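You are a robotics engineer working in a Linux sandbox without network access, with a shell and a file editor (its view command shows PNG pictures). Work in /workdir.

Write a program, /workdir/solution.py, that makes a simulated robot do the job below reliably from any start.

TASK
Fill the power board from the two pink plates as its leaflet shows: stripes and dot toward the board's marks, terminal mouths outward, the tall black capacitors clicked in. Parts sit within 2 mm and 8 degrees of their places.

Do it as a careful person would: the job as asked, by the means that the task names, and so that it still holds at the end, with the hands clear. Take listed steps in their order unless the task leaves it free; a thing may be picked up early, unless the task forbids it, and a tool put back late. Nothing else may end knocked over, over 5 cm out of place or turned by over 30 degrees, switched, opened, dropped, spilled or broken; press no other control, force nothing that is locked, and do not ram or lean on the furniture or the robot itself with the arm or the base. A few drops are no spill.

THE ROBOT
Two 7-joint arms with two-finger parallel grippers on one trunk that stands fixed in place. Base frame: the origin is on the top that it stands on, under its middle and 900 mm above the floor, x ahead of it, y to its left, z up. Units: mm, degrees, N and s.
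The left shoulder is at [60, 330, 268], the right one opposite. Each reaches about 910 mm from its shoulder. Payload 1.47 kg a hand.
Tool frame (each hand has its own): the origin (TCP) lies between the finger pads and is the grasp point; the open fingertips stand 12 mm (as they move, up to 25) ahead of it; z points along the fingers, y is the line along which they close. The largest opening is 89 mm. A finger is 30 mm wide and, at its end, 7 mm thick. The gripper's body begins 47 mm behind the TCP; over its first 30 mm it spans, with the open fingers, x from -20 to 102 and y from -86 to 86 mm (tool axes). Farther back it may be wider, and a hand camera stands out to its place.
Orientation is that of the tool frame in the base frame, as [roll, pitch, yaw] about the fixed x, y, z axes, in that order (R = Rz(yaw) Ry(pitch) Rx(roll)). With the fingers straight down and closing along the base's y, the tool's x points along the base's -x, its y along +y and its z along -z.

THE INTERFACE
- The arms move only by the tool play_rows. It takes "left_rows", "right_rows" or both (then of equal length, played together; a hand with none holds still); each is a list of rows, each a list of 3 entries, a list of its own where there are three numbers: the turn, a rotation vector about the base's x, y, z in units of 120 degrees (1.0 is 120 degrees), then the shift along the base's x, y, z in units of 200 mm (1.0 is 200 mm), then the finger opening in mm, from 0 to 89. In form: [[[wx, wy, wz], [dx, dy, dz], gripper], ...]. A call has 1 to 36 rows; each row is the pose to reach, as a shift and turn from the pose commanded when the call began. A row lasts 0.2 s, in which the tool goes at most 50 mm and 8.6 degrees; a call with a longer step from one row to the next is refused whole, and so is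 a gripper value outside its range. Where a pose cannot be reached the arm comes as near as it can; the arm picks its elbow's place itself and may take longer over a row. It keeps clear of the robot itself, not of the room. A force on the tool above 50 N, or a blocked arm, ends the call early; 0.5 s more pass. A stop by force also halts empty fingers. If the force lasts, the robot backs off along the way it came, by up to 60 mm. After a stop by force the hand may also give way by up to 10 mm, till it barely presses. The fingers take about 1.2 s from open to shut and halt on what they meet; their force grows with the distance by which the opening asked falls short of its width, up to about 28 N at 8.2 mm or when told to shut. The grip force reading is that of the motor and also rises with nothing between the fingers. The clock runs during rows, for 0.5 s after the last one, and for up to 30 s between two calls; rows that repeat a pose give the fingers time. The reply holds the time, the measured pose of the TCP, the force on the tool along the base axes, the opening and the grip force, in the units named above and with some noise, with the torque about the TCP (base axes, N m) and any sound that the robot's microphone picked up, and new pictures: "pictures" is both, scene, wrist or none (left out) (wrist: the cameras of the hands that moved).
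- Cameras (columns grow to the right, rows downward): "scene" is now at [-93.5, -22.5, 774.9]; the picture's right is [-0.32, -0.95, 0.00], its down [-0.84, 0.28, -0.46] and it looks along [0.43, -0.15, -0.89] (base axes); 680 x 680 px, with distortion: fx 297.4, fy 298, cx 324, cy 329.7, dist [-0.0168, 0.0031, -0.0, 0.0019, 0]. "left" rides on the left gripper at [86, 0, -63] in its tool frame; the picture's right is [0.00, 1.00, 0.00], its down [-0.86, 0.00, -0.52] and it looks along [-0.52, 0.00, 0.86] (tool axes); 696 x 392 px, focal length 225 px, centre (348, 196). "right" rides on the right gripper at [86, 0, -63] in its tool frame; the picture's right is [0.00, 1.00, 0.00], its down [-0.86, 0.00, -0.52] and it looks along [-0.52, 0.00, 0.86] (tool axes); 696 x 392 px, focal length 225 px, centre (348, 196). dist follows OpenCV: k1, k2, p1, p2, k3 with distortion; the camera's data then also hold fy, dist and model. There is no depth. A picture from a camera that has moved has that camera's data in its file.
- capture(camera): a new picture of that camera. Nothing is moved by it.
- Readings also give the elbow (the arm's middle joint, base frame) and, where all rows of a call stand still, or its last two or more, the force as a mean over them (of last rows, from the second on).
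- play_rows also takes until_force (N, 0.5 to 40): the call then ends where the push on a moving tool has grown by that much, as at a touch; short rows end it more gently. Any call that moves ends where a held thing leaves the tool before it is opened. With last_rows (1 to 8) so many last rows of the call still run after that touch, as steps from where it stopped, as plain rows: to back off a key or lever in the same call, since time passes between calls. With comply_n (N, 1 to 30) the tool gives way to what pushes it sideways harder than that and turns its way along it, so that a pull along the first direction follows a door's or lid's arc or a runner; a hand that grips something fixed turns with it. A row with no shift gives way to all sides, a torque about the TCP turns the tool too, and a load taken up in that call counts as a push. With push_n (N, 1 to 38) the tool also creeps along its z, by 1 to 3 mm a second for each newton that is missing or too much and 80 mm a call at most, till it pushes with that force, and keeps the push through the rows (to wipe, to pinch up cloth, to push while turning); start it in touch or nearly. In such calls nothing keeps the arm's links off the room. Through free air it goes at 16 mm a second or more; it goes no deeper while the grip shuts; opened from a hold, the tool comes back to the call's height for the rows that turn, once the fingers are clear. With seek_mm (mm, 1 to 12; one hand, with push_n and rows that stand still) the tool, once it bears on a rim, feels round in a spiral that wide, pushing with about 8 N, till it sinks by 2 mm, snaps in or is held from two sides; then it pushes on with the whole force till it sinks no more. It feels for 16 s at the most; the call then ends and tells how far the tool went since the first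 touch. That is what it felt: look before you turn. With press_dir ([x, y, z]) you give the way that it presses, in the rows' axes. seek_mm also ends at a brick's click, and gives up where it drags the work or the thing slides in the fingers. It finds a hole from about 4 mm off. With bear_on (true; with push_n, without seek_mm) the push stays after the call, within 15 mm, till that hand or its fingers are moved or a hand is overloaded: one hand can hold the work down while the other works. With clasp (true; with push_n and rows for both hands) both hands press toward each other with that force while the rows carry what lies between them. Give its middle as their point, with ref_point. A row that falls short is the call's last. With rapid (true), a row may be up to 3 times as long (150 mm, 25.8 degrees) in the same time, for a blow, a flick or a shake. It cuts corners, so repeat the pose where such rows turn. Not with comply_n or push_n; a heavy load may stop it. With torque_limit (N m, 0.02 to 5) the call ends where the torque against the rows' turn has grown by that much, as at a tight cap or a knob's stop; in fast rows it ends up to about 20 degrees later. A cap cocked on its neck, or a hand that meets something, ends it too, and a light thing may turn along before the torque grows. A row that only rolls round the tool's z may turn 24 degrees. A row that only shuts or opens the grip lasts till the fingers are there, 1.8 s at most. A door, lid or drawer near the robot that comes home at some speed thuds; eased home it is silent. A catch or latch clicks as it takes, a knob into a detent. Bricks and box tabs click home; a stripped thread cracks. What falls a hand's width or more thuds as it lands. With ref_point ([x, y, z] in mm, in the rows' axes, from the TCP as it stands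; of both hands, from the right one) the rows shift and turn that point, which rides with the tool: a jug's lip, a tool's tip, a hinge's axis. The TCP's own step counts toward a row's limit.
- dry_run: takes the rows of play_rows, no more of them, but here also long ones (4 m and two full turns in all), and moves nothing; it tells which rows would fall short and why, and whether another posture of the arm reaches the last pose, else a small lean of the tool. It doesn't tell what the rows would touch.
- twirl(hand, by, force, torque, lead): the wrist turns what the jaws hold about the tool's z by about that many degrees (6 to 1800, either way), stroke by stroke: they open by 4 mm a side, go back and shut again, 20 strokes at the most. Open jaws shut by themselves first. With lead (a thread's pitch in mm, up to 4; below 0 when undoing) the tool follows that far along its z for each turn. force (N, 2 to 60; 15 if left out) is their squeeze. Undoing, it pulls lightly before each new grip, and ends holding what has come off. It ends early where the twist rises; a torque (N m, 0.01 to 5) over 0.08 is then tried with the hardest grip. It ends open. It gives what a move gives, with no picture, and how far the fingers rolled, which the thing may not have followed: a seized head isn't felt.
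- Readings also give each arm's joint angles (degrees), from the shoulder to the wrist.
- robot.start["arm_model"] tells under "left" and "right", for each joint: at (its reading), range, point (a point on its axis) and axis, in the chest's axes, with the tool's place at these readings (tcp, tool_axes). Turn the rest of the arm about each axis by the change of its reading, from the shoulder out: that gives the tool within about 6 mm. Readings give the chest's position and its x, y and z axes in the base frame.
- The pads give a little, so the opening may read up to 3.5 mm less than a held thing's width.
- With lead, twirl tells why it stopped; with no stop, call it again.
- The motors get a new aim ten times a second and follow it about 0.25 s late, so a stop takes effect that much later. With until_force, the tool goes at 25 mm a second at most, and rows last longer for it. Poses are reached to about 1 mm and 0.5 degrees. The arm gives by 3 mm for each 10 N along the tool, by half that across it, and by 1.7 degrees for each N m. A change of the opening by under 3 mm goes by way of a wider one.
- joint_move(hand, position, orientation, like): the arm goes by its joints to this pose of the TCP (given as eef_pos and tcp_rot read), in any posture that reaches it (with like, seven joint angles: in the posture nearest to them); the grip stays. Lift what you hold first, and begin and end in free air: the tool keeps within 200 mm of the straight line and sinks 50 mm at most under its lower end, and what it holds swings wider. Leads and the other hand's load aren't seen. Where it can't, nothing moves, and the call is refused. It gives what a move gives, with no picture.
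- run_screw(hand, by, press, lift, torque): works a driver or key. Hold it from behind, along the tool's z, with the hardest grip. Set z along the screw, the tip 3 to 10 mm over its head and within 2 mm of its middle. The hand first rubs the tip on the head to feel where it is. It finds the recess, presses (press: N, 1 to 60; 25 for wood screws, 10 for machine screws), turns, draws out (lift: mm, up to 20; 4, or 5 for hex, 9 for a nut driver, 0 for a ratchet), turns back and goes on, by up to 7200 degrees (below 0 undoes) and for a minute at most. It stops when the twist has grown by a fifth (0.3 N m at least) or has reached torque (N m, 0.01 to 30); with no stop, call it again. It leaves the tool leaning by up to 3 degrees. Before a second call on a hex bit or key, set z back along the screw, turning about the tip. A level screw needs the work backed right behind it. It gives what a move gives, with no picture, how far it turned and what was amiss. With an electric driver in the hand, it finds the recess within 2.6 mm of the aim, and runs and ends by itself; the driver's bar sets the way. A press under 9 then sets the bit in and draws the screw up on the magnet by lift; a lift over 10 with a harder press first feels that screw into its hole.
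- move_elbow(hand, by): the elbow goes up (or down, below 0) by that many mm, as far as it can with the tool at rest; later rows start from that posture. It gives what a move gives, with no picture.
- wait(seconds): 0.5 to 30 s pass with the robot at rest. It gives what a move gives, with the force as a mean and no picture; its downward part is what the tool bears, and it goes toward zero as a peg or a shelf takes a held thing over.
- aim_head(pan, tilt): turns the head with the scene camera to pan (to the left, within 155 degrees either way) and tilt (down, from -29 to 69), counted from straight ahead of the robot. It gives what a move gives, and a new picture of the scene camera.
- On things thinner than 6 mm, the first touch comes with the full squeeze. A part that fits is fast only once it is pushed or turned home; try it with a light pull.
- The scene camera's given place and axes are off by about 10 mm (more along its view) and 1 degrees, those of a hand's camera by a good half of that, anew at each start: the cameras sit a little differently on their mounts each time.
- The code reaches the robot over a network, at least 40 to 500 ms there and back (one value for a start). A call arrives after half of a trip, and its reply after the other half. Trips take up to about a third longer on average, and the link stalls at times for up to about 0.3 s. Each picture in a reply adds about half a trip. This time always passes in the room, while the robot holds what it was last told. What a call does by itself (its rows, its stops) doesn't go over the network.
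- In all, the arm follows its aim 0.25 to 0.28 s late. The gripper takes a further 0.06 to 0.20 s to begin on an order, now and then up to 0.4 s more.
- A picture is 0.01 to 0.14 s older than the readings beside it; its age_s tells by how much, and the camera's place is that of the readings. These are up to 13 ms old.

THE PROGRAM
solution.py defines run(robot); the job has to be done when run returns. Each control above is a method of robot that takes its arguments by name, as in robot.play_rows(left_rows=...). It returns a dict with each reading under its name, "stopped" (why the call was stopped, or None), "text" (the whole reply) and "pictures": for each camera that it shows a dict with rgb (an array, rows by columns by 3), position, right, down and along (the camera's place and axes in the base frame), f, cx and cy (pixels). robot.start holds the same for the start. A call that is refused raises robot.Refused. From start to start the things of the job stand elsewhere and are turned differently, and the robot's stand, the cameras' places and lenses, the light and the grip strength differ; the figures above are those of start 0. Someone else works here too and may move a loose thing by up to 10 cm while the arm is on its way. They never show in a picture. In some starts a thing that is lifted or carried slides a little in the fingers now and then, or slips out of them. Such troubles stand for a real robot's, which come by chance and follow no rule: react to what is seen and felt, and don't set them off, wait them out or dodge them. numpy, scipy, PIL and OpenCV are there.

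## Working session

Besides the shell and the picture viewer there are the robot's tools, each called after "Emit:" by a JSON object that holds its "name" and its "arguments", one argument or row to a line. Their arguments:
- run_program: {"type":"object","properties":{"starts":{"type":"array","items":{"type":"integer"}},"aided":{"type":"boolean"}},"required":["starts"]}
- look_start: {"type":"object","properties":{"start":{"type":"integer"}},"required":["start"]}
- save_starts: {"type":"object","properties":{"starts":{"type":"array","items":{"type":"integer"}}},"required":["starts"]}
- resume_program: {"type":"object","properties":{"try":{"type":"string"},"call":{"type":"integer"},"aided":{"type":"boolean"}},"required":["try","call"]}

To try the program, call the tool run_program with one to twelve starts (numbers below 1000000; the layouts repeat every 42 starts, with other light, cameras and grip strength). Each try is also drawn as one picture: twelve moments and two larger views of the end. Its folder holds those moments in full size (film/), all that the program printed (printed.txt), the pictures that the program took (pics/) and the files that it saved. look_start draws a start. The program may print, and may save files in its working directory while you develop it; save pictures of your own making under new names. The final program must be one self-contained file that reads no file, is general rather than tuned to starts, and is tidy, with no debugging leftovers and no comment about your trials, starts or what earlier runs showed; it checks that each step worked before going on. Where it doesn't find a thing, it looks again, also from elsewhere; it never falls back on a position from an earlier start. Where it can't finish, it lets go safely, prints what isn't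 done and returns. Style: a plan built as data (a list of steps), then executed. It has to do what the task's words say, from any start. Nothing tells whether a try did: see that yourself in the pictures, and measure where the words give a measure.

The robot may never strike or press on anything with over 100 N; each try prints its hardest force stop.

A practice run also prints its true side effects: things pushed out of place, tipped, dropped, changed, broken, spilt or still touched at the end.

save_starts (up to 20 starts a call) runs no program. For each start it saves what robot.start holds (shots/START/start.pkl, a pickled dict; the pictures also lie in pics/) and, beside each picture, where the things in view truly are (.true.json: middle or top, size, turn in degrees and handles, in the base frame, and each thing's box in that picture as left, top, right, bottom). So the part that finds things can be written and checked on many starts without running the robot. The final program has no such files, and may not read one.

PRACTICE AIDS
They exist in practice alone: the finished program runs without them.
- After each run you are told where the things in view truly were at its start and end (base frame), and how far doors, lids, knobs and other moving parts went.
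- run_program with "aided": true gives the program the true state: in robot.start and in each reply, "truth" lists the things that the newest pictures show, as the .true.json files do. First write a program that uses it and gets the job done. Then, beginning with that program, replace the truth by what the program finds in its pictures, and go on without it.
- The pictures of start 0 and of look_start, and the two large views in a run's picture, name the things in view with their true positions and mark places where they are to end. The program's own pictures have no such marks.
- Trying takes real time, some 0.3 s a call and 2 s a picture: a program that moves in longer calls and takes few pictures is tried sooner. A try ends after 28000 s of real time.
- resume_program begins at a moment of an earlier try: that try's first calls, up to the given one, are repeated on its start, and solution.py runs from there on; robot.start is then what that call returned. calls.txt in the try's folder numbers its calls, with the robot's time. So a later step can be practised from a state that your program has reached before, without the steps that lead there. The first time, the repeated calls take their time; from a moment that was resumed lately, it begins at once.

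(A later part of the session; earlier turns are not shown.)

View /workdir/v/a.png

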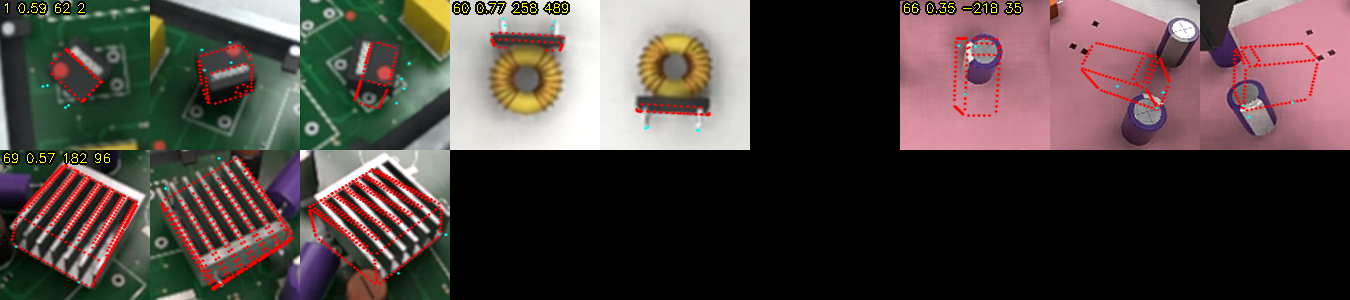

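```bash
cd /workdir && ls && wc -l src/*.py
```

```text
build.py
cal008.pkl
cams009.pkl
ctx.py
dbg.py
dev.py
drops.py
exp1.py
exp2.py
exp3.py
exp4.py
exp5.py
exp6.py
exp7.py
geo.py
kin.py
layouts.py
lib0.py
lib1.py
montage.py
pics
prep011.pkl
prep011.py
runs
scn.py
seeks.py
shots
solution.py
src
src_old
start0
summ.py
t_a.py
t_b.py
t_cal.py
t_cal2.py
t_col.py
t_dims.py
t_find.py
t_ov.py
t_plan.py
t_rec.py
t_stand.py
v
   99 src/a_head.py
  264 src/b_kin.py
  128 src/c_view.py
  226 src/d_parts.py
   95 src/e_board.py
  101 src/f_fit.py
  182 src/f_look.py
  131 src/f_search.py
  116 src/g_arm.py
  156 src/h_hold.py
  211 src/i_bench.py
  150 src/j_carry.py
   28 src/k_plan.py
 1887 total
```

```bash
cd /workdir && cat src/a_head.py src/b_kin.py
```

```text
"""Fill the power board from the two pink plates in the order of its leaflet.

Lengths are in mm, angles in degrees, forces in N. A pose is a pair (position, rotation matrix).
"""
from collections import Counter
from copy import copy
from dataclasses import dataclass, field
from functools import cached_property, lru_cache
from heapq import heappop, heappush
from itertools import chain, islice, product

import cv2
import numpy as np
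from scipy.ndimage import distance_transform_edt
from scipy.optimize import least_squares
from scipy.spatial.transform import Rotation

X, Y, Z = np.eye(3)
BASE = np.zeros(3), np.eye(3)


class Trouble(Exception):
    """A step did not work."""


class NoWay(Trouble):
    """An arm cannot get where it should, and has not tried."""


# ---------------------------------------------------------------- geometry

def rot_z(angle):
    c, s = np.cos(np.radians(angle)), np.sin(np.radians(angle))
    return np.array([[c, -s, 0], [s, c, 0], [0, 0, 1]])


def rot_y(angle):
    c, s = np.cos(np.radians(angle)), np.sin(np.radians(angle))
    return np.array([[c, 0, s], [0, 1, 0], [-s, 0, c]])


def rot_vec(vector):
    return cv2.Rodrigues(np.radians(np.asarray(vector, float)))[0]


def turn_between(first, second):
    """The rotation vector that takes the first orientation to the second."""
    return Rotation.from_matrix(second @ first.T).as_rotvec(degrees=True)


def angle_between(first, second):
    return length(turn_between(first, second))


def wrap(angle):
    return (np.asarray(angle) + 180) % 360 - 180


def yaw_of(rotation):
    return np.degrees(np.arctan2(rotation[1, 0], rotation[0, 0]))


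def compose(outer, inner):
    return outer[0] + outer[1] @ inner[0], outer[1] @ inner[1]


def invert(pose):
    return -pose[1].T @ pose[0], pose[1].T


def shifted(pose, shift):
    return pose[0] + shift, pose[1]


def turned(pose, angle):
    return pose[0], pose[1] @ rot_z(angle)


def to_world(pose, points):
    return np.asarray(points) @ pose[1].T + pose[0]


def to_local(pose, points):
    return (np.asarray(points) - pose[0]) @ pose[1]


def flat_pose(x, y, z, yaw):
    return np.array([x, y, z], float), rot_z(yaw)


def pointing_down(heading, lean=0.0):
    """Tool orientation whose camera looks toward `heading`; lean > 0 lowers the camera's side."""
    return rot_z(heading) @ rot_y(-lean) @ np.diag([-1.0, 1.0, -1.0])


def length(vector):
    return float(np.linalg.norm(vector))


# ---------------------------------------------------------------- the arms' kinematics

SHOULDER = {"left": np.array([60.0, 330.0, 268.0]), "right": np.array([60.0, -330.0, 268.0])}
JOINT_SIGN = {"left": np.array([-1, 1, -1, 1, -1, 1, -1]), "right": np.ones(7)}
JOINT_LOW = np.array([-175, -116, -175, -3, -175, -95, -175.0])
JOINT_HIGH = np.array([175, 118, 175, 181, 175, 178, 175.0])
UPPER_ARM = np.array([52.5, 0, 293])
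FOREARM = np.array([-77.5, 0, 342.5])
WRIST_TO_TCP = np.array([-76, 0, 246.7])
# The right arm works close to its own base, which it reaches only with the wrist turned over.
WRIST_ROLL = {"left": 0.0, "right": -158.0}


def arm_frames(hand, joints):
    """Poses of the shoulder, upper arm, forearm, wrist and tool."""
    q = np.asarray(joints) * JOINT_SIGN[hand]
    shoulder = SHOULDER[hand], rot_z(q[0])
    upper = SHOULDER[hand], shoulder[1] @ rot_y(q[1]) @ rot_z(q[2])
    fore = to_world(upper, UPPER_ARM), upper[1] @ rot_y(q[3])
    wrist = to_world(fore, FOREARM), fore[1] @ rot_z(q[4]) @ rot_y(q[5])
    return shoulder, upper, fore, wrist, (to_world(wrist, WRIST_TO_TCP), wrist[1] @ rot_z(q[6] + 180))


def tool_pose(hand, joints):
    return arm_frames(hand, joints)[-1]


def solve_joints(hand, pose, last_joint):
    """All joint angles within the ranges that reach the pose with the last joint as given."""
    sign = JOINT_SIGN[hand]
    wrist = pose[1] @ rot_z(-180 - last_joint * sign[6])
    reach = wrist.T @ (pose[0] - SHOULDER[hand]) - WRIST_TO_TCP
    upper, fore = length(UPPER_ARM), length(FOREARM)
    bend = (reach @ reach - upper ** 2 - fore ** 2) / (2 * upper * fore)
    if abs(bend) > 1:
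        return []
    q4 = np.degrees(np.arccos(bend) + np.arctan2(*UPPER_ARM[::2]) - np.arctan2(*FOREARM[::2]))
    span = rot_y(-q4) @ UPPER_ARM + FOREARM
    ratio = span[2] / np.hypot(*reach[::2])
    if abs(ratio) > 1:
        return []
    found = []
    for branch in (1, -1):
        q6 = np.degrees(branch * np.arccos(ratio) - np.arctan2(*reach[::2]))
        bent = rot_y(q6) @ reach
        q5 = np.degrees(np.arctan2(span[1], span[0]) - np.arctan2(bent[1], bent[0]))
        arm = wrist @ rot_y(-q6) @ rot_z(-q5) @ rot_y(-q4)
        for side in (1, -1):
            q1, q2, q3 = np.degrees([np.arctan2(side * arm[1, 2], side * arm[0, 2]),
                                     side * np.arccos(np.clip(arm[2, 2], -1, 1)),
                                     np.arctan2(side * arm[2, 1], -side * arm[2, 0])])
            joints = wrap(np.array([q1, q2, q3, 0, q5, q6, 0]) * sign)
            joints[3], joints[6] = q4, last_joint
            if np.all(joints > JOINT_LOW + 2) and np.all(joints < JOINT_HIGH - 2):
                found.append(joints)
    return found


def strain(hand, joints):
    """How awkward a posture is: wrist rolled from how the arm likes it, elbow swung out, joints near their ends."""
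    near_limit = np.maximum(0, 18 - np.minimum(joints - JOINT_LOW, JOINT_HIGH - joints))
    return abs(joints[4] - WRIST_ROLL[hand]) / 15 + (joints[2] / 70) ** 2 + near_limit.sum() / 3


def postures(hand, pose, near=None):
    """Distinct postures for a tool pose, first those that are handy and close to the posture `near`."""
    def cost(joints):
        return strain(hand, joints) + (0 if near is None else np.abs(joints - near)[:6].max() / 50)

    found = [joints for last_joint in np.arange(-164, 165, 4.0) for joints in solve_joints(hand, pose, last_joint)
             if abs(joints[2]) < 110 and abs(joints[0]) < 150 and abs(joints[4] - WRIST_ROLL[hand]) < 150]
    distinct = []
    for joints in sorted(found, key=cost):
        if all(np.abs(joints - other).max() > 12 for other in distinct):
            distinct.append(joints)
    return distinct


def follow(hand, joints, pose):
    """The posture that a short straight move from `joints` to the pose ends in, or None."""
    twist = turn_between(tool_pose(hand, joints)[1], pose[1]) @ pose[1][:, 2]
    middle = joints[6] + twist * JOINT_SIGN[hand][6]
    near = [q for step in range(-24, 25, 3) for q in solve_joints(hand, pose, middle + step)]
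    best = min(near, key=lambda q: length(q - joints), default=None)
    return best if best is not None and np.abs(best - joints).max() < 60 else None


# ---------------------------------------------------------------- keeping clear of things

def box_points(x, y, z, spacing=14.0):
    """Points on the faces of a box given by three (low, high) ranges."""
    axes = [np.linspace(*ends, int(np.ceil((ends[1] - ends[0]) / spacing)) + 1) for ends in (x, y, z)]
    points = np.array(list(product(*axes)))
    ends = np.array([x, y, z])
    return points[np.any((points == ends[:, 0]) | (points == ends[:, 1]), axis=1)]


def fingertip_reach(opening):
    """How far the fingertips stand ahead of the TCP."""
    return float(np.interp(opening, [0, 15, 30, 45, 60, 75, 89], [24.8, 25.4, 25, 23.7, 21, 17, 12]))


def finger_boxes(opening):
    """Ranges in the tool frame that the two fingers fill, from their tips back."""
    tip, gap = fingertip_reach(opening), opening / 2
    pieces = ((0, 7, 9, 0), (0, 14, 42, 9), (0, 28, 58, 42), (0, 51, 85, 58))
    return [((-15.5, 15.5), tuple(sorted((side * (gap + inner), side * (gap + outer)))), (tip - back, tip - front))
            for inner, outer, back, front in pieces for side in (1, -1)]


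HAND_BODY = np.vstack([box_points((-22, 22), (-50, 50), (-80, -47)),
                       box_points((-37, 37), (-50, 50), (-160, -110)),
                       box_points((-59, -30), (-18, 18), (-127, -82)),
                       box_points((72, 100), (-18, 18), (-100, -55)),
                       box_points((100, 112), (-18, 18), (-100, -70))])


@lru_cache(maxsize=None)
def finger_points(opening):
    return np.vstack([box_points(*ranges, spacing=6.0 if k < 4 else 14.0)
                      for k, ranges in enumerate(finger_boxes(opening))])


def box_distance(points, ranges):
    ends = np.asarray(ranges, float)
    beyond = np.maximum(ends[:, 0] - points, points - ends[:, 1])
    return np.linalg.norm(np.maximum(beyond, 0), axis=-1) + np.minimum(beyond.max(axis=-1), 0)


def rod_distance(points, first, second, radius):
    axis = np.subtract(second, first)
    share = np.clip((points - first) @ axis / (axis @ axis), 0, 1)
    return np.linalg.norm(points - first - share[:, None] * axis, axis=-1) - radius


@dataclass
class Block:
    """A box, or the cylinder within it."""
    pose: tuple
    ranges: tuple
    round: bool = False

    def distance(self, points):
        local = to_local(self.pose, points)
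        if self.round:
            local = np.stack([np.hypot(local[..., 0], local[..., 1]), 0 * local[..., 1], local[..., 2]], axis=-1)
        return box_distance(local, self.ranges)


def gap(blocks, points):
    """The least distance from any of the blocks, for each set of points; more than 10 mm counts as 10."""
    middle = points.reshape(-1, 3).mean(axis=0)
    reach = np.linalg.norm(points - middle, axis=-1).max() + 10
    gaps = [block.distance(points).min(axis=-1) for block in blocks if block.distance(middle) < reach]
    return np.min(gaps + [np.full(points.shape[:-2], 10.0)], axis=0)


def distance_from(blocks, points):
    return np.min([block.distance(points) for block in blocks], axis=0)


def hand_points(opening, load=None):
    return np.vstack([HAND_BODY, finger_points(round(opening))] + ([] if load is None else [load]))


def link_spheres(hand, joints):
    """Middles and radii of spheres round the wrist, and last four round the forearm."""
    fore, wrist = arm_frames(hand, joints)[2:4]
    middles = np.vstack([to_world(wrist, [(0, -15, 0), (0, 35, 0), (0, -35, 0), (-76, 0, 0), (-76, 0, 60)]),
                         to_world(fore, [(0, 0, 0), (-77.5, 0, 90), (-77.5, 0, 180), (-77.5, 0, 260)])])
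    return middles, np.array([52, 45, 45, 45, 40, 70, 52, 50, 50])


def arm_clearance(hand, joints, opening, load, furniture):
    """The least distance of the hand, its load and the forearm from furniture and from the robot's own body."""
    shoulder, upper, _, _, tool = arm_frames(hand, joints)
    middles, radii = link_spheres(hand, joints)
    points = np.vstack([to_world(tool, hand_points(opening, load)), middles])
    radii = np.r_[np.zeros(len(points) - len(radii)), radii]
    rods = [(top * (1, 1, 0), top) for top in SHOULDER.values()]
    rods += [to_world(shoulder, [(0, -45, 0), (0, 45, 0)]), to_world(upper, [(0, 0, 0), (0, 0, 200)])]
    body = np.min([rod_distance(points[:-4], *rod, 64) for rod in rods], axis=0)
    return min((distance_from(furniture, points) - radii).min(), (body - radii[:-4]).min())


def link_gap(hand, joints, blocks):
    middles, radii = link_spheres(hand, joints)
    return (distance_from(blocks, middles) - radii).min()


TALLEST_THING = 60.0
BENCH_TOP = [Block(BASE, ((-300, 1000), (-1000, 1000), (-50, TALLEST_THING)))]
LEEWAY = 7.0


@dataclass
class Course:
    """An arm's moves by its joints, with the fingers' opening and its load's points, past furniture and over blocks."""
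    hand: str
    opening: float
    load: np.ndarray
    furniture: list
    blocks: list

    def leeway(self, joints):
        points = to_world(tool_pose(self.hand, joints), hand_points(self.opening, self.load))
        low = points[points[:, 2] < max(TALLEST_THING + 30, points[:, 2].min() + 1)]
        return min(gap(self.blocks, low), link_gap(self.hand, joints, self.blocks),
                   arm_clearance(self.hand, joints, self.opening, self.load, self.furniture) - 5)

    def is_free(self, start, goal):
        """Whether a direct move comes hardly nearer to anything than its ends are."""
        first, last = (self.leeway(joints) - 2.5 for joints in (start, goal))
        stretch = length(tool_pose(self.hand, goal)[0] - tool_pose(self.hand, start)[0])
        shares = np.linspace(0, 1, int(max(np.abs(goal - start).max() / 6, stretch / 14)) + 3)[1:-1]
        return all(self.leeway(start + share * (goal - start)) >= min(LEEWAY, first + 40 * share, last + 40 * (1 - share))
                   for share in sorted(shares, key=lambda share: abs(share - 0.5)))

    def by_ways(self, start, goal):
        """Postures near the direct way, higher or nearer to the bench's open middle, each with a cost."""
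        heights = [tool_pose(self.hand, joints)[0][2] for joints in (start, goal)]
        for share in np.linspace(0, 1, 5):
            joints = start + share * (goal - start)
            place, rotation = tool_pose(self.hand, joints)
            place[2] = np.interp(share, (0, 1), heights)
            outward = (place - SHOULDER[self.hand]) * (1, 1, 0)
            outward *= 300 / length(outward) - 1
            ahead = X * (290 - place[0])
            for shift, rise in product((0 * Z, ahead / 2, ahead, outward / 3, outward), (3, 15, 40, 100, 190)):
                via = follow(self.hand, joints, (place + shift + Z * rise, rotation))
                if via is not None and self.leeway(via) > LEEWAY:
                    yield via, 20 + (rise + length(shift) / 3) * (0.3 if self.load is None else 1)

    def route(self, start, goal):
        """Postures to pass on a short, low and free way from one posture to another, or None."""
        if self.is_free(start, goal):
            return [goal]
        nodes, tolls = zip((start, 0), (goal, 0), *self.by_ways(start, goal))
        queue, reached = [(0.0, 0.0, [0])], set()
        while queue and len(reached) < 40:
            _, cost, path = heappop(queue)
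            last = path[-1]
            if last in reached or (last and not self.is_free(nodes[path[-2]], nodes[last])):
                continue
            if last == 1:
                return [nodes[index] for index in path[1:]]
            reached.add(last)
            for index in set(range(len(nodes))) - reached if len(path) < 5 else ():
                more = cost + tolls[index] + length(nodes[index] - nodes[last]) / 2
                heappush(queue, (more + 0.6 * length(goal - nodes[index]), more, path + [index]))
        return None


def split_leg(hand, start, goal):
    """Cut a move by the joints into pieces in which the tool stays near a straight line."""
    places = np.array([tool_pose(hand, start + share * (goal - start))[0] for share in np.linspace(0, 1, 7)])
    stray = rod_distance(places, places[0], places[-1] + 1e-3, 0).max()
    sink = min(places[0, 2], places[-1, 2]) - places[:, 2].min()
    if stray < 90 and sink < 20 and np.abs(goal - start)[:6].max() < 120:
        return [goal]
    middle = (start + goal) / 2
    return split_leg(hand, start, middle) + split_leg(hand, middle, goal)
```

```bash
cd /workdir && cat src/c_view.py src/d_parts.py src/e_board.py
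```

```text
# ---------------------------------------------------------------- pictures

# Ranges of log(red / green), log(blue / green) and log brightness, once the plates' pink is scaled to PINK.
COLOURS = {
    "pink": ((0.36, 0.46), (0.08, 0.16), (4.3, 5.2)),
    "black": ((0.0, 0.45), (-0.1, 0.14), (0.0, 4.22)),
    "dark": ((-0.1, 0.45), (-0.3, 0.14), (0.0, 3.75)),
    "grey": ((0.0, 0.25), (0.0, 0.09), (4.1, 5.1)),
    "white": ((-0.02, 0.26), (-0.03, 0.09), (4.6, 6.0)),
    "mirror": ((0.02, 0.35), (0.02, 0.14), (4.2, 6.0)),
    "steel": ((0.02, 0.34), (0.02, 0.14), (3.5, 6.0)),
    "blue": ((-0.4, 0.08), (0.33, 0.56), (3.6, 5.0)),
    "brown": ((0.36, 0.65), (-0.32, -0.08), (4.0, 4.85)),
    "copper": ((0.25, 0.85), (-1.05, -0.25), (3.5, 4.8)),
    "green": ((-0.52, -0.03), (-0.55, -0.25), (3.9, 5.1)),
    "orange": ((0.5, 0.82), (-0.85, -0.24), (4.0, 5.15)),
    "purple": ((0.22, 0.55), (0.28, 0.72), (3.8, 4.75)),
    "red": ((0.7, 1.2), (-0.1, 0.1), (4.3, 4.8)),
    "yellow": ((0.16, 0.42), (-1.25, -0.5), (4.0, 5.15)),
}
COLOUR_SLACK = np.array([0.06, 0.08, 0.2], np.float32)
PINK = np.array([160, 100, 115], np.float32)
colour_index = list(COLOURS).index
EDGE, FREE = -2, -1
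CAMERA_MOUNT = np.array([86.0, 0, -63]), np.array([[0, 1, 0], [-0.8555, 0, -0.5178], [-0.5178, 0, 0.8555]]).T
CAMERA_DOUBT = np.array([6.0, 6.0, 6.0, 0.6, 0.6, 0.6, 0.7])


@dataclass
class Camera:
    """A hand's camera and its errors as learnt from the board: the mount's shift and turn, per cent of focal length."""
    error: np.ndarray = field(default_factory=lambda: np.zeros(7))
    cast: np.ndarray = field(default_factory=lambda: np.ones(3, np.float32))
    pink: np.ndarray = field(default_factory=PINK.copy)

    def mount(self):
        return compose(CAMERA_MOUNT, (self.error[:3], rot_vec(self.error[3:6])))


class View:
    """One picture of a hand's camera and the tool pose at which it was taken."""

    def __init__(self, picture, tool, opening, camera):
        self.rgb = picture["rgb"].astype(np.float32)
        self.given_focal, self.centre = picture["f"], np.array([picture["cx"], picture["cy"]])
        self.tool, self.opening, self.camera = tool, opening, camera

    @property
    def pose(self):
        return compose(self.tool, self.camera.mount())

    @property
    def focal(self):
        return self.given_focal * (1 + self.camera.error[6] / 100)

    def project(self, points):
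        local = to_local(self.pose, points)
        return local[..., :2] / np.maximum(local[..., 2:], 1.0) * self.focal + self.centre

    def rays(self, pixels):
        flat = (np.asarray(pixels, float) - self.centre) / self.focal
        return np.concatenate([flat, np.ones(flat.shape[:-1] + (1,))], axis=-1) @ self.pose[1].T

    def on_level(self, pixels, height):
        origin, rays = self.pose[0], self.rays(pixels)
        return origin + rays * (height - origin[2]) / np.minimum(rays[..., 2:], -1e-3)

    def inside(self, pixels, margin=1):
        return np.all((pixels >= margin) & (pixels <= np.array(self.rgb.shape[1::-1]) - 1 - margin), axis=-1)

    def sample(self, pixels):
        """Colours at a 2-D array of pixel positions."""
        pixels = pixels.astype(np.float32)
        return cv2.remap(self.rgb, pixels[..., 0], pixels[..., 1], cv2.INTER_CUBIC, borderMode=cv2.BORDER_REPLICATE)

    @cached_property
    def balanced(self):
        """Red, green and blue without the camera's colour cast, which the white bench shows."""
        white = (self.rgb.max(axis=2) < 1.22 * self.rgb.min(axis=2)) & (self.rgb[..., 1] > 80)
        if white.mean() > 0.2:
            self.camera.cast = np.median(self.rgb[white] / self.rgb[white][:, 1:2], axis=0)
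        return np.moveaxis(self.rgb / self.camera.cast + 1, -1, 0)

    @property
    def pinkish(self):
        red, green, blue = self.balanced
        return (red > 1.27 * green) & (red < 1.8 * green) & (blue > green) & (blue < 0.88 * red) & (red > 50)

    @property
    def greenish(self):
        red, green, blue = self.balanced + 4
        return (green > 1.2 * red) & (green > 1.08 * blue)

    @cached_property
    def colours(self):
        """For each pixel how well it fits each of the COLOURS, if it is at an EDGE, and if it is FREE of the fingers."""
        pink = self.rgb[self.pinkish]
        if len(pink) > 2500:
            self.camera.pink = np.median(pink, axis=0)
        logs = np.log(self.rgb * (PINK / self.camera.pink) + 15)
        traits = np.dstack([logs[..., 0] - logs[..., 1], logs[..., 2] - logs[..., 1], logs.mean(axis=2)])
        free = np.zeros(traits.shape[:2], np.uint8)
        free[1:-1, 1:-1] = 1
        for ranges in finger_boxes(self.opening):
            corners = self.project(to_world(self.tool, list(product(*ranges))))
            cv2.fillConvexPoly(free, cv2.convexHull(np.round(corners).astype(np.int32)), 0)
        excess = [(np.maximum(low - traits, traits - high) / COLOUR_SLACK).max(axis=2)
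                  for low, high in (np.float32(ranges).T for ranges in COLOURS.values())]
        contrast = cv2.morphologyEx(cv2.blur(logs, (2, 2)), cv2.MORPH_GRADIENT, np.ones((3, 3))).max(axis=2)
        layers = [1 - beyond for beyond in excess] + [contrast / 0.1 - 0.6, 1]
        return np.array([np.clip(layer, 0, 1) * free for layer in layers], np.float32)

    def colour_at(self, points, colour):
        """The entries of `colours` where the points show."""
        pixels = np.clip(self.project(points) + 0.5, 0, np.array(self.rgb.shape[1::-1]) - 1).astype(int)
        return self.colours[colour, pixels[..., 1], pixels[..., 0]], self.colours[FREE, pixels[..., 1], pixels[..., 0]]


def grid(half_x, half_y, step):
    """A level grid of points about the origin; columns run along x, rows along y."""
    xs, ys = (np.arange(-round(half / step), round(half / step) + 1) * step for half in (half_x, half_y))
    return np.stack(np.broadcast_arrays(xs[None, :], ys[:, None], 0.0), axis=-1)


def peak_offset(before, peak, after):
    return 0.5 * (before - after) / np.minimum(before + after - 2 * peak, -1e-6)


# ---------------------------------------------------------------- the parts

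class Solid:
    """A convex prism: an outline drawn counter-clockwise, from `low` to `high` along the third axis of `frame`.

    Only `crisp` solids have edges to measure by; `tone` is 1 or -1 for a mark brighter or darker than all round it.
    """

    def __init__(self, outline, low, high, colour, frame=np.eye(3), crisp=True, tone=0):
        outline, n = np.asarray(outline, float), len(outline)
        sides = np.roll(outline, -1, axis=0) - outline
        outward = np.c_[sides[:, 1], -sides[:, 0], np.zeros(n)] / np.linalg.norm(sides, axis=1)[:, None]
        self.corners = np.vstack([np.c_[outline, np.full(n, level)] for level in (low, high)]) @ frame.T
        self.normals = np.vstack([outward, -Z, Z]) @ frame.T
        self.offsets = np.sum(self.normals * self.corners[[*range(n), 0, n]], axis=1)
        self.colour, self.tone = colour, tone
        # Rows of two corners and the two faces that meet between them.
        edges = [(n + k, n + (k + 1) % n, k, n + 1) for k in range(n)]
        if high - low > 0.5:
            edges += [(k, (k + 1) % n, k, n) for k in range(n)] + [(k, n + k, k, (k - 1) % n) for k in range(n)]
        self.edges = np.array(edges if crisp else [], int).reshape(-1, 4)

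    def placed(self, pose):
        solid = copy(self)
        solid.corners, solid.normals = to_world(pose, self.corners), self.normals @ pose[1].T
        solid.offsets = self.offsets + solid.normals @ pose[0]
        return solid

    def entry(self, origin, rays):
        """The multiple of each ray at which it enters the solid; infinite where it misses."""
        pace = rays @ self.normals.T
        reach = (self.offsets - self.normals @ origin) / np.where(np.abs(pace) < 1e-9, 1e-9, pace)
        enters = np.where(pace < 0, reach, -np.inf).max(axis=-1)
        leaves = np.where(pace >= 0, reach, np.inf).min(axis=-1)
        return np.where((enters < leaves) & (enters > 0), enters, np.inf)


def rect(width, depth, u=0.0, v=0.0):
    return np.array([(-1, -1), (1, -1), (1, 1), (-1, 1)]) * (width / 2, depth / 2) + (u, v)


def arc(radius, angles):
    return radius * np.c_[np.cos(np.radians(angles)), np.sin(np.radians(angles))]


def disc(radius, u=0.0, v=0.0, sides=28):
    return arc(radius, np.arange(sides) * 360 / sides) + (u, v)


def mark(outline, level, colour, **options):
    return Solid(outline, level - 0.1, level + 0.05, colour, **options)


FRONT = np.array([X, Z, -Y]).T


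def bridge_solids():
    return [Solid(rect(18.3, 18.3), 0, 10.2, "black"), mark(disc(2.65, -5, -5, 12), 10.2, "red", tone=1),
            mark(rect(14, 2.6, 0, 4), 10.2, "white", crisp=False)]


def terminal_solids(colour, ways):
    solids = [Solid(rect(10 * ways - 0.65, 13.5), 0, 18.1, colour)]
    for u in (np.arange(ways) - (ways - 1) / 2) * 10:
        screw = mark(disc(2.75, u, 1.05, 12), 18.1, "white", crisp=colour != "grey")
        solids += [screw, mark(rect(5.2, 3.8, u, 7.7), 6.75, "dark", frame=FRONT, tone=-1)]
    return solids


def relay_solids():
    return [Solid(rect(28.2, 12.4), 0, 20.2, "orange"), mark(rect(4, 11, -10.5), 20.2, "black", tone=-1)]


def fuse_solids():
    return [Solid(disc(6.9), 0, 17.9, "black"), Solid(disc(6.0), 17.9, 25.0, "brown"),
            mark(rect(10.5, 1.3), 25.0, "black", tone=-1)]


def can_solids(colour, radius, height, lid):
    stripe = np.vstack([arc(radius + 0.2, np.linspace(-35, 35, 5)), arc(lid + 0.5, [35, -35])])
    return [Solid(disc(radius), 0, height, colour), Solid(stripe, 0, height + 0.1, "white"),
            mark(disc(lid), height + 0.1, "white", tone=1)]


def transformer_solids():
    return [Solid(rect(42.8, 36.25), 0, 20.8, "blue"), Solid(rect(30.3, 26.5), 20.8, 32.2, "blue"),
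            mark(rect(26.3, 9.2, 0, -6.9), 32.2, "white", tone=1)]


def choke_solids():
    solids = [Solid(rect(27.4, 17.6), 0, 2.6, "black")]
    for angle in range(0, 360, 30):
        frame = rot_y(angle)
        wound = 30 < angle % 180 < 150
        along, across = 16 * frame[2, 0], 16 * frame[2, 2]
        solids.append(Solid(disc(4.5 + 0.6 * wound, 0, across + 9.5, 10), along - 3.6, along + 3.6,
                            "copper" if wound else "yellow", frame=frame @ np.array([Y, Z, X]).T, crisp=False))
    return solids


def regulator_solids():
    fins, back = np.linspace(-16.75, 16.75, 7), rot_z(180) @ FRONT
    return [Solid(rect(34.8, 15.8), 0, 37.3, "mirror"), Solid(rect(9.4, 4.1, 0, -9.95), 9.8, 19.1, "black"),
            mark(rect(33, 13.6, 0, 1.1), 37.3, "steel", crisp=False),
            mark(rect(33, 33.8, 0, 20.4), 7.9, "steel", frame=back, crisp=False),
            mark(rect(34.8, 2.2, 0, -6.8), 37.4, "mirror", tone=1),
            *(mark(rect(1.3, 13.6, u, 1.1), 37.4, "steel", tone=1) for u in fins),
            *(mark(rect(1.3, 33.8, u, 20.4), 7.95, "steel", frame=back, tone=1) for u in fins)]


PIN_LENGTH = 6.3


@dataclass
class Span:
    """Two opposite faces to grip: their distance, half their length, the heights between which they are gripped."""
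    width: float
    half: float
    low: float
    high: float
    wider: tuple = None     # ranges of a piece that stands out beyond them


@dataclass(eq=False)
class Kind:
    """A kind of part. Its frame lies in the middle of its underside, turned as the board's frame when it is set."""
    name: str
    solids: list
    pins: list
    places: list
    spans: dict             # by the direction in the part's frame along which the fingers close
    two_way: bool = False   # may be set turned by half a turn
    clicks: bool = False
    pointer: tuple = None   # of a round part: points on the mark that tells its turn, and the mark's tone

    def __post_init__(self):
        corners = np.vstack([solid.corners for solid in self.solids])
        self.ranges = np.c_[corners.min(axis=0), corners.max(axis=0)]
        self.middle = self.ranges.mean(axis=1)
        self.tips = np.array([(u, v, -PIN_LENGTH) for u, v in self.pins])
        self.round = self.pointer is not None
        body = box_points(*self.ranges, spacing=7.0)
        if self.round:
            body[:, :2] *= np.minimum(1, self.ranges[1, 1] / np.hypot(*body[:, :2].T).clip(1))[:, None]
        self.hull = np.vstack([body, self.tips])


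@dataclass(eq=False)
class Part:
    kind: Kind
    pose: tuple
    sure: bool = True       # which way round it is
    place: tuple = None     # on the board, once it is set

    @property
    def solids(self):
        return self.kind.solids

    @property
    def middle(self):
        return to_world(self.pose, self.kind.middle)

    @property
    def upright(self):
        return self.pose[1][2, 2] > 0.9


@dataclass
class Assembly:
    """Solids that move as one."""
    solids: list
    pose: tuple


def pin_pair(half):
    return [(-half, 0), (half, 0)]


def round_spans(diameter, low, high):
    return {direction: Span(diameter, 0, low, high) for direction in (90, 60, 120, 0, 30, 150)}


FILM = Kind("film capacitor", [Solid(rect(25.5, 10.5), 0, 18.2, "yellow")], pin_pair(11.25), [(-84, -28), (-40, -28)],
            {90: Span(11, 13, 4, 18), 0: Span(26, 5, 4, 18)}, two_way=True)
BRIDGE = Kind("bridge rectifier", bridge_solids(), list(product((-6, 6), (-6, 6))), [(-42, 8)],
              {90: Span(19, 9, 2, 10), 0: Span(19, 9, 2, 10)})
MAINS = Kind("mains terminal", terminal_solids("grey", 3), pin_pair(10), [(-70, -64)],
             {90: Span(14, 14, 4, 18), 0: Span(30, 7, 4, 18)})
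TERMINAL = Kind("output terminal", terminal_solids("green", 2), pin_pair(5), [(22, -64), (76, -64)],
                {90: Span(14, 10, 4, 18), 0: Span(20, 7, 4, 18)})
RELAY = Kind("output relay", relay_solids(), [(-11, 3.75), (-11, -3.75), (10, 0)], [(22, -28), (76, -28)],
             {90: Span(13, 14, 4, 20), 0: Span(29, 6, 4, 20)})
FILTER = Kind("filter capacitor", can_solids("purple", 7.9, 24.2, 5.65), pin_pair(3.75), [(-4, 8), (29, 8), (62, 8)],
              round_spans(16, 6, 24), pointer=(np.c_[arc(7, np.arange(-36, 37, 3)), np.full(25, 24.2)], 1))
FUSE = Kind("fuse holder", fuse_solids(), pin_pair(3.75), [(94, 8)], round_spans(14, 5, 17), two_way=True,
            pointer=(np.c_[np.linspace(-4.5, 4.5, 13), np.zeros(13), np.full(13, 25.0)], -1))
TRANSFORMER = Kind("transformer", transformer_solids(), [(-7.5, 12.5), (7.5, 12.5), (-15, -12.5), (15, -12.5)],
                   [(-76, 52)], {90: Span(37, 21, 5, 21), 0: Span(44, 18, 5, 21)})
CHOKE = Kind("ring choke", choke_solids(), list(product((-10, 10), (-6, 6))), [(-84, 8)],
             {90: Span(11, 12, 8, 28, ((-14, 14), (-9, 9), (0, 4))), 0: Span(28, 3, 10, 22)}, two_way=True)
REGULATOR = Kind("regulator", regulator_solids(), pin_pair(12.7), [(82, 52)],
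                 {0: Span(35, 8, 15, 37), 90: Span(16, 17, 15, 37, ((-6, 6), (-13, -8), (0, 27)))})
SNAP_IN = Kind("snap-in capacitor", can_solids("black", 12.25, 39.6, 8.9), pin_pair(5), [(-14, 52), (30, 52)],
               round_spans(25, 15, 39), clicks=True,
               pointer=(np.c_[arc(11, np.arange(-36, 37, 3)), np.full(25, 39.6)], 1))
# In the order of the leaflet's steps.
KINDS = (FILM, BRIDGE, MAINS, TERMINAL, RELAY, FILTER, FUSE, TRANSFORMER, CHOKE, REGULATOR, SNAP_IN)


def rest_pose(kind, up, spot, yaw):
    """A part's pose on a level surface, with its middle over `spot` and the direction `up` of its frame on top.

    A part on its side points with its pins toward `yaw`.
    """
    first = X if abs(up[2]) > 0.5 else -Z
    rotation = rot_z(yaw) @ np.array([first, np.cross(up, first), up])
    depth = kind.ranges[1, 1] if kind.round and abs(up[2]) < 0.5 else -(kind.hull @ up).min()
    return spot - (rotation @ kind.middle) * (1, 1, 0) + Z * depth, rotation


def rest_ups(kind):
    """The directions of a part's frame that can be on top when it rests on a level surface."""
    sides = [rot_z(angle)[:, 0] for angle in range(0, 360, 60 if kind.round else 90)]
    return sides + [-Z] + [Z] * (len(kind.pins) > 2)


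# ---------------------------------------------------------------- finding the board

BOARD_HEIGHT = 19.0
PADS = np.array([(place[0] + u, place[1] + v, 0) for kind in KINDS for place in kind.places for u, v in kind.pins])


@lru_cache(maxsize=None)
def pad_templates(step):
    """A solder pad, a dark hole in a bright ring, as cameras of different sharpness show it."""
    radius = np.linalg.norm(grid(6.0, 6.0, step), axis=-1)
    ring = np.where(radius < 1.2, 0, np.where(radius < 2.4, 1, 0.15)).astype(np.float32)
    cut = round(3.0 / step)
    return [cv2.GaussianBlur(ring, (0, 0), blur / step)[cut:-cut, cut:-cut] for blur in (0.4, 0.65, 0.85)]


def pad_likeness(view, pixels, step):
    grey = view.sample(pixels).mean(axis=2)
    return np.max([cv2.matchTemplate(grey, template, cv2.TM_CCOEFF_NORMED) for template in pad_templates(step)], axis=0)


def spot_board(view, height):
    """The rough pose of the board anywhere in the picture, by the pattern of its pads; or None."""
    points = grid(230, 260, 0.5) + view.on_level(view.centre, height)
    match, points = pad_likeness(view, view.project(points), 0.5), points[6:-6, 6:-6]
    peaks = (match == cv2.dilate(match, np.ones((9, 9)))) & (match > 0.7) & view.inside(view.project(points), 4)
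    spots = points[peaks][np.argsort(-match[peaks])[:100], :2]
    if len(spots) < 6:
        return None
    best = (0, None, None)
    for yaw, scale in product(np.arange(0, 360, 1.5), (0.94, 0.97, 1.0, 1.03, 1.06)):
        middles = spots[:, None] - scale * (PADS @ rot_z(yaw).T)[None, :, :2]
        cells = np.floor((middles - middles.min(axis=(0, 1))) / 2.5).astype(int)
        votes = np.zeros(cells.max(axis=(0, 1)) + 2, np.float32)
        np.add.at(votes, (cells[..., 0], cells[..., 1]), 1)
        votes = votes[1:, 1:] + votes[:-1, 1:] + votes[1:, :-1] + votes[:-1, :-1]
        if votes.max() > best[0]:
            offset = cells - np.unravel_index(votes.argmax(), votes.shape)
            best = (votes.max(), yaw, np.nonzero(np.all((offset >= 0) & (offset <= 1), axis=-1)))
    count, yaw, (spot, pad) = best
    if count < max(6, 0.3 * min(len(spots), len(PADS))):
        return None
    seen = view.project(np.c_[spots[spot], np.full(len(spot), height)])
    middle = np.median(spots[spot] - (PADS[pad] @ rot_z(yaw).T)[:, :2], axis=0)
    fit = least_squares(lambda x: (view.project(to_world(flat_pose(*x), PADS[pad])) - seen).ravel(),
                        [*middle, height, yaw], loss="soft_l1")
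    return flat_pose(*fit.x)


def find_pads(view, board, search=2.0):
    """Which pads show near where the board's pose puts them, and at which pixels."""
    step = 0.2
    patch = grid(3.0 + search, 3.0 + search, step)
    found, pixels = [], []
    for index, pad in enumerate(PADS):
        where = view.project(to_world(board, pad + patch))
        if not view.inside(where).all():
            continue
        match = pad_likeness(view, where, step)
        row, col = np.unravel_index(match.argmax(), match.shape)
        if match[row, col] > 0.8 and 0 < min(row, col) and max(row, col) < len(match) - 1:
            fine = np.array([col + peak_offset(*match[row, col - 1:col + 2]),
                             row + peak_offset(*match[row - 1:row + 2, col])]) - len(match) // 2
            found.append(index)
            pixels.append(view.project(to_world(board, pad + np.r_[fine * step, 0])))
    return np.array(found, int), np.array(pixels).reshape(-1, 2)


def calibrate(camera, sightings, board):
    """Fit the camera's mount and the board's pose to (view, pad numbers, pixels); gives the pose and the misfit."""
    def misfit(x):
        camera.error = x[3:]
        pose = flat_pose(x[0], x[1], BOARD_HEIGHT, x[2])
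        seen = [(view.project(to_world(pose, PADS[pads])) - pixels).ravel() for view, pads, pixels in sightings]
        return np.concatenate(seen + [x[3:] / CAMERA_DOUBT * 0.5])

    x = least_squares(misfit, np.r_[board[0][:2], yaw_of(board[1]), camera.error], loss="soft_l1", f_scale=0.5).x
    return flat_pose(x[0], x[1], BOARD_HEIGHT, x[2]), float(np.std(misfit(x)[:-7]))


def track_board(view, board):
    """The board's pose in this view, starting from a pose within 2 mm; None if too few pads agree."""
    pads, pixels = find_pads(view, board)
    if len(pads) < 4:
        return None
    start = np.r_[board[0][:2], BOARD_HEIGHT, yaw_of(board[1])]

    def misfit(x):
        seen = (view.project(to_world(flat_pose(*x), PADS[pads])) - pixels).ravel()
        return np.r_[seen, (x - start) * [0.05, 0.05, 1.0, 1.0]]

    fit = least_squares(misfit, start, loss="soft_l1", f_scale=0.3)
    agree = np.linalg.norm(misfit(fit.x)[:-4].reshape(-1, 2), axis=1) < 0.7
    return flat_pose(*fit.x) if agree.sum() >= max(4, 0.6 * len(pads)) else None
```

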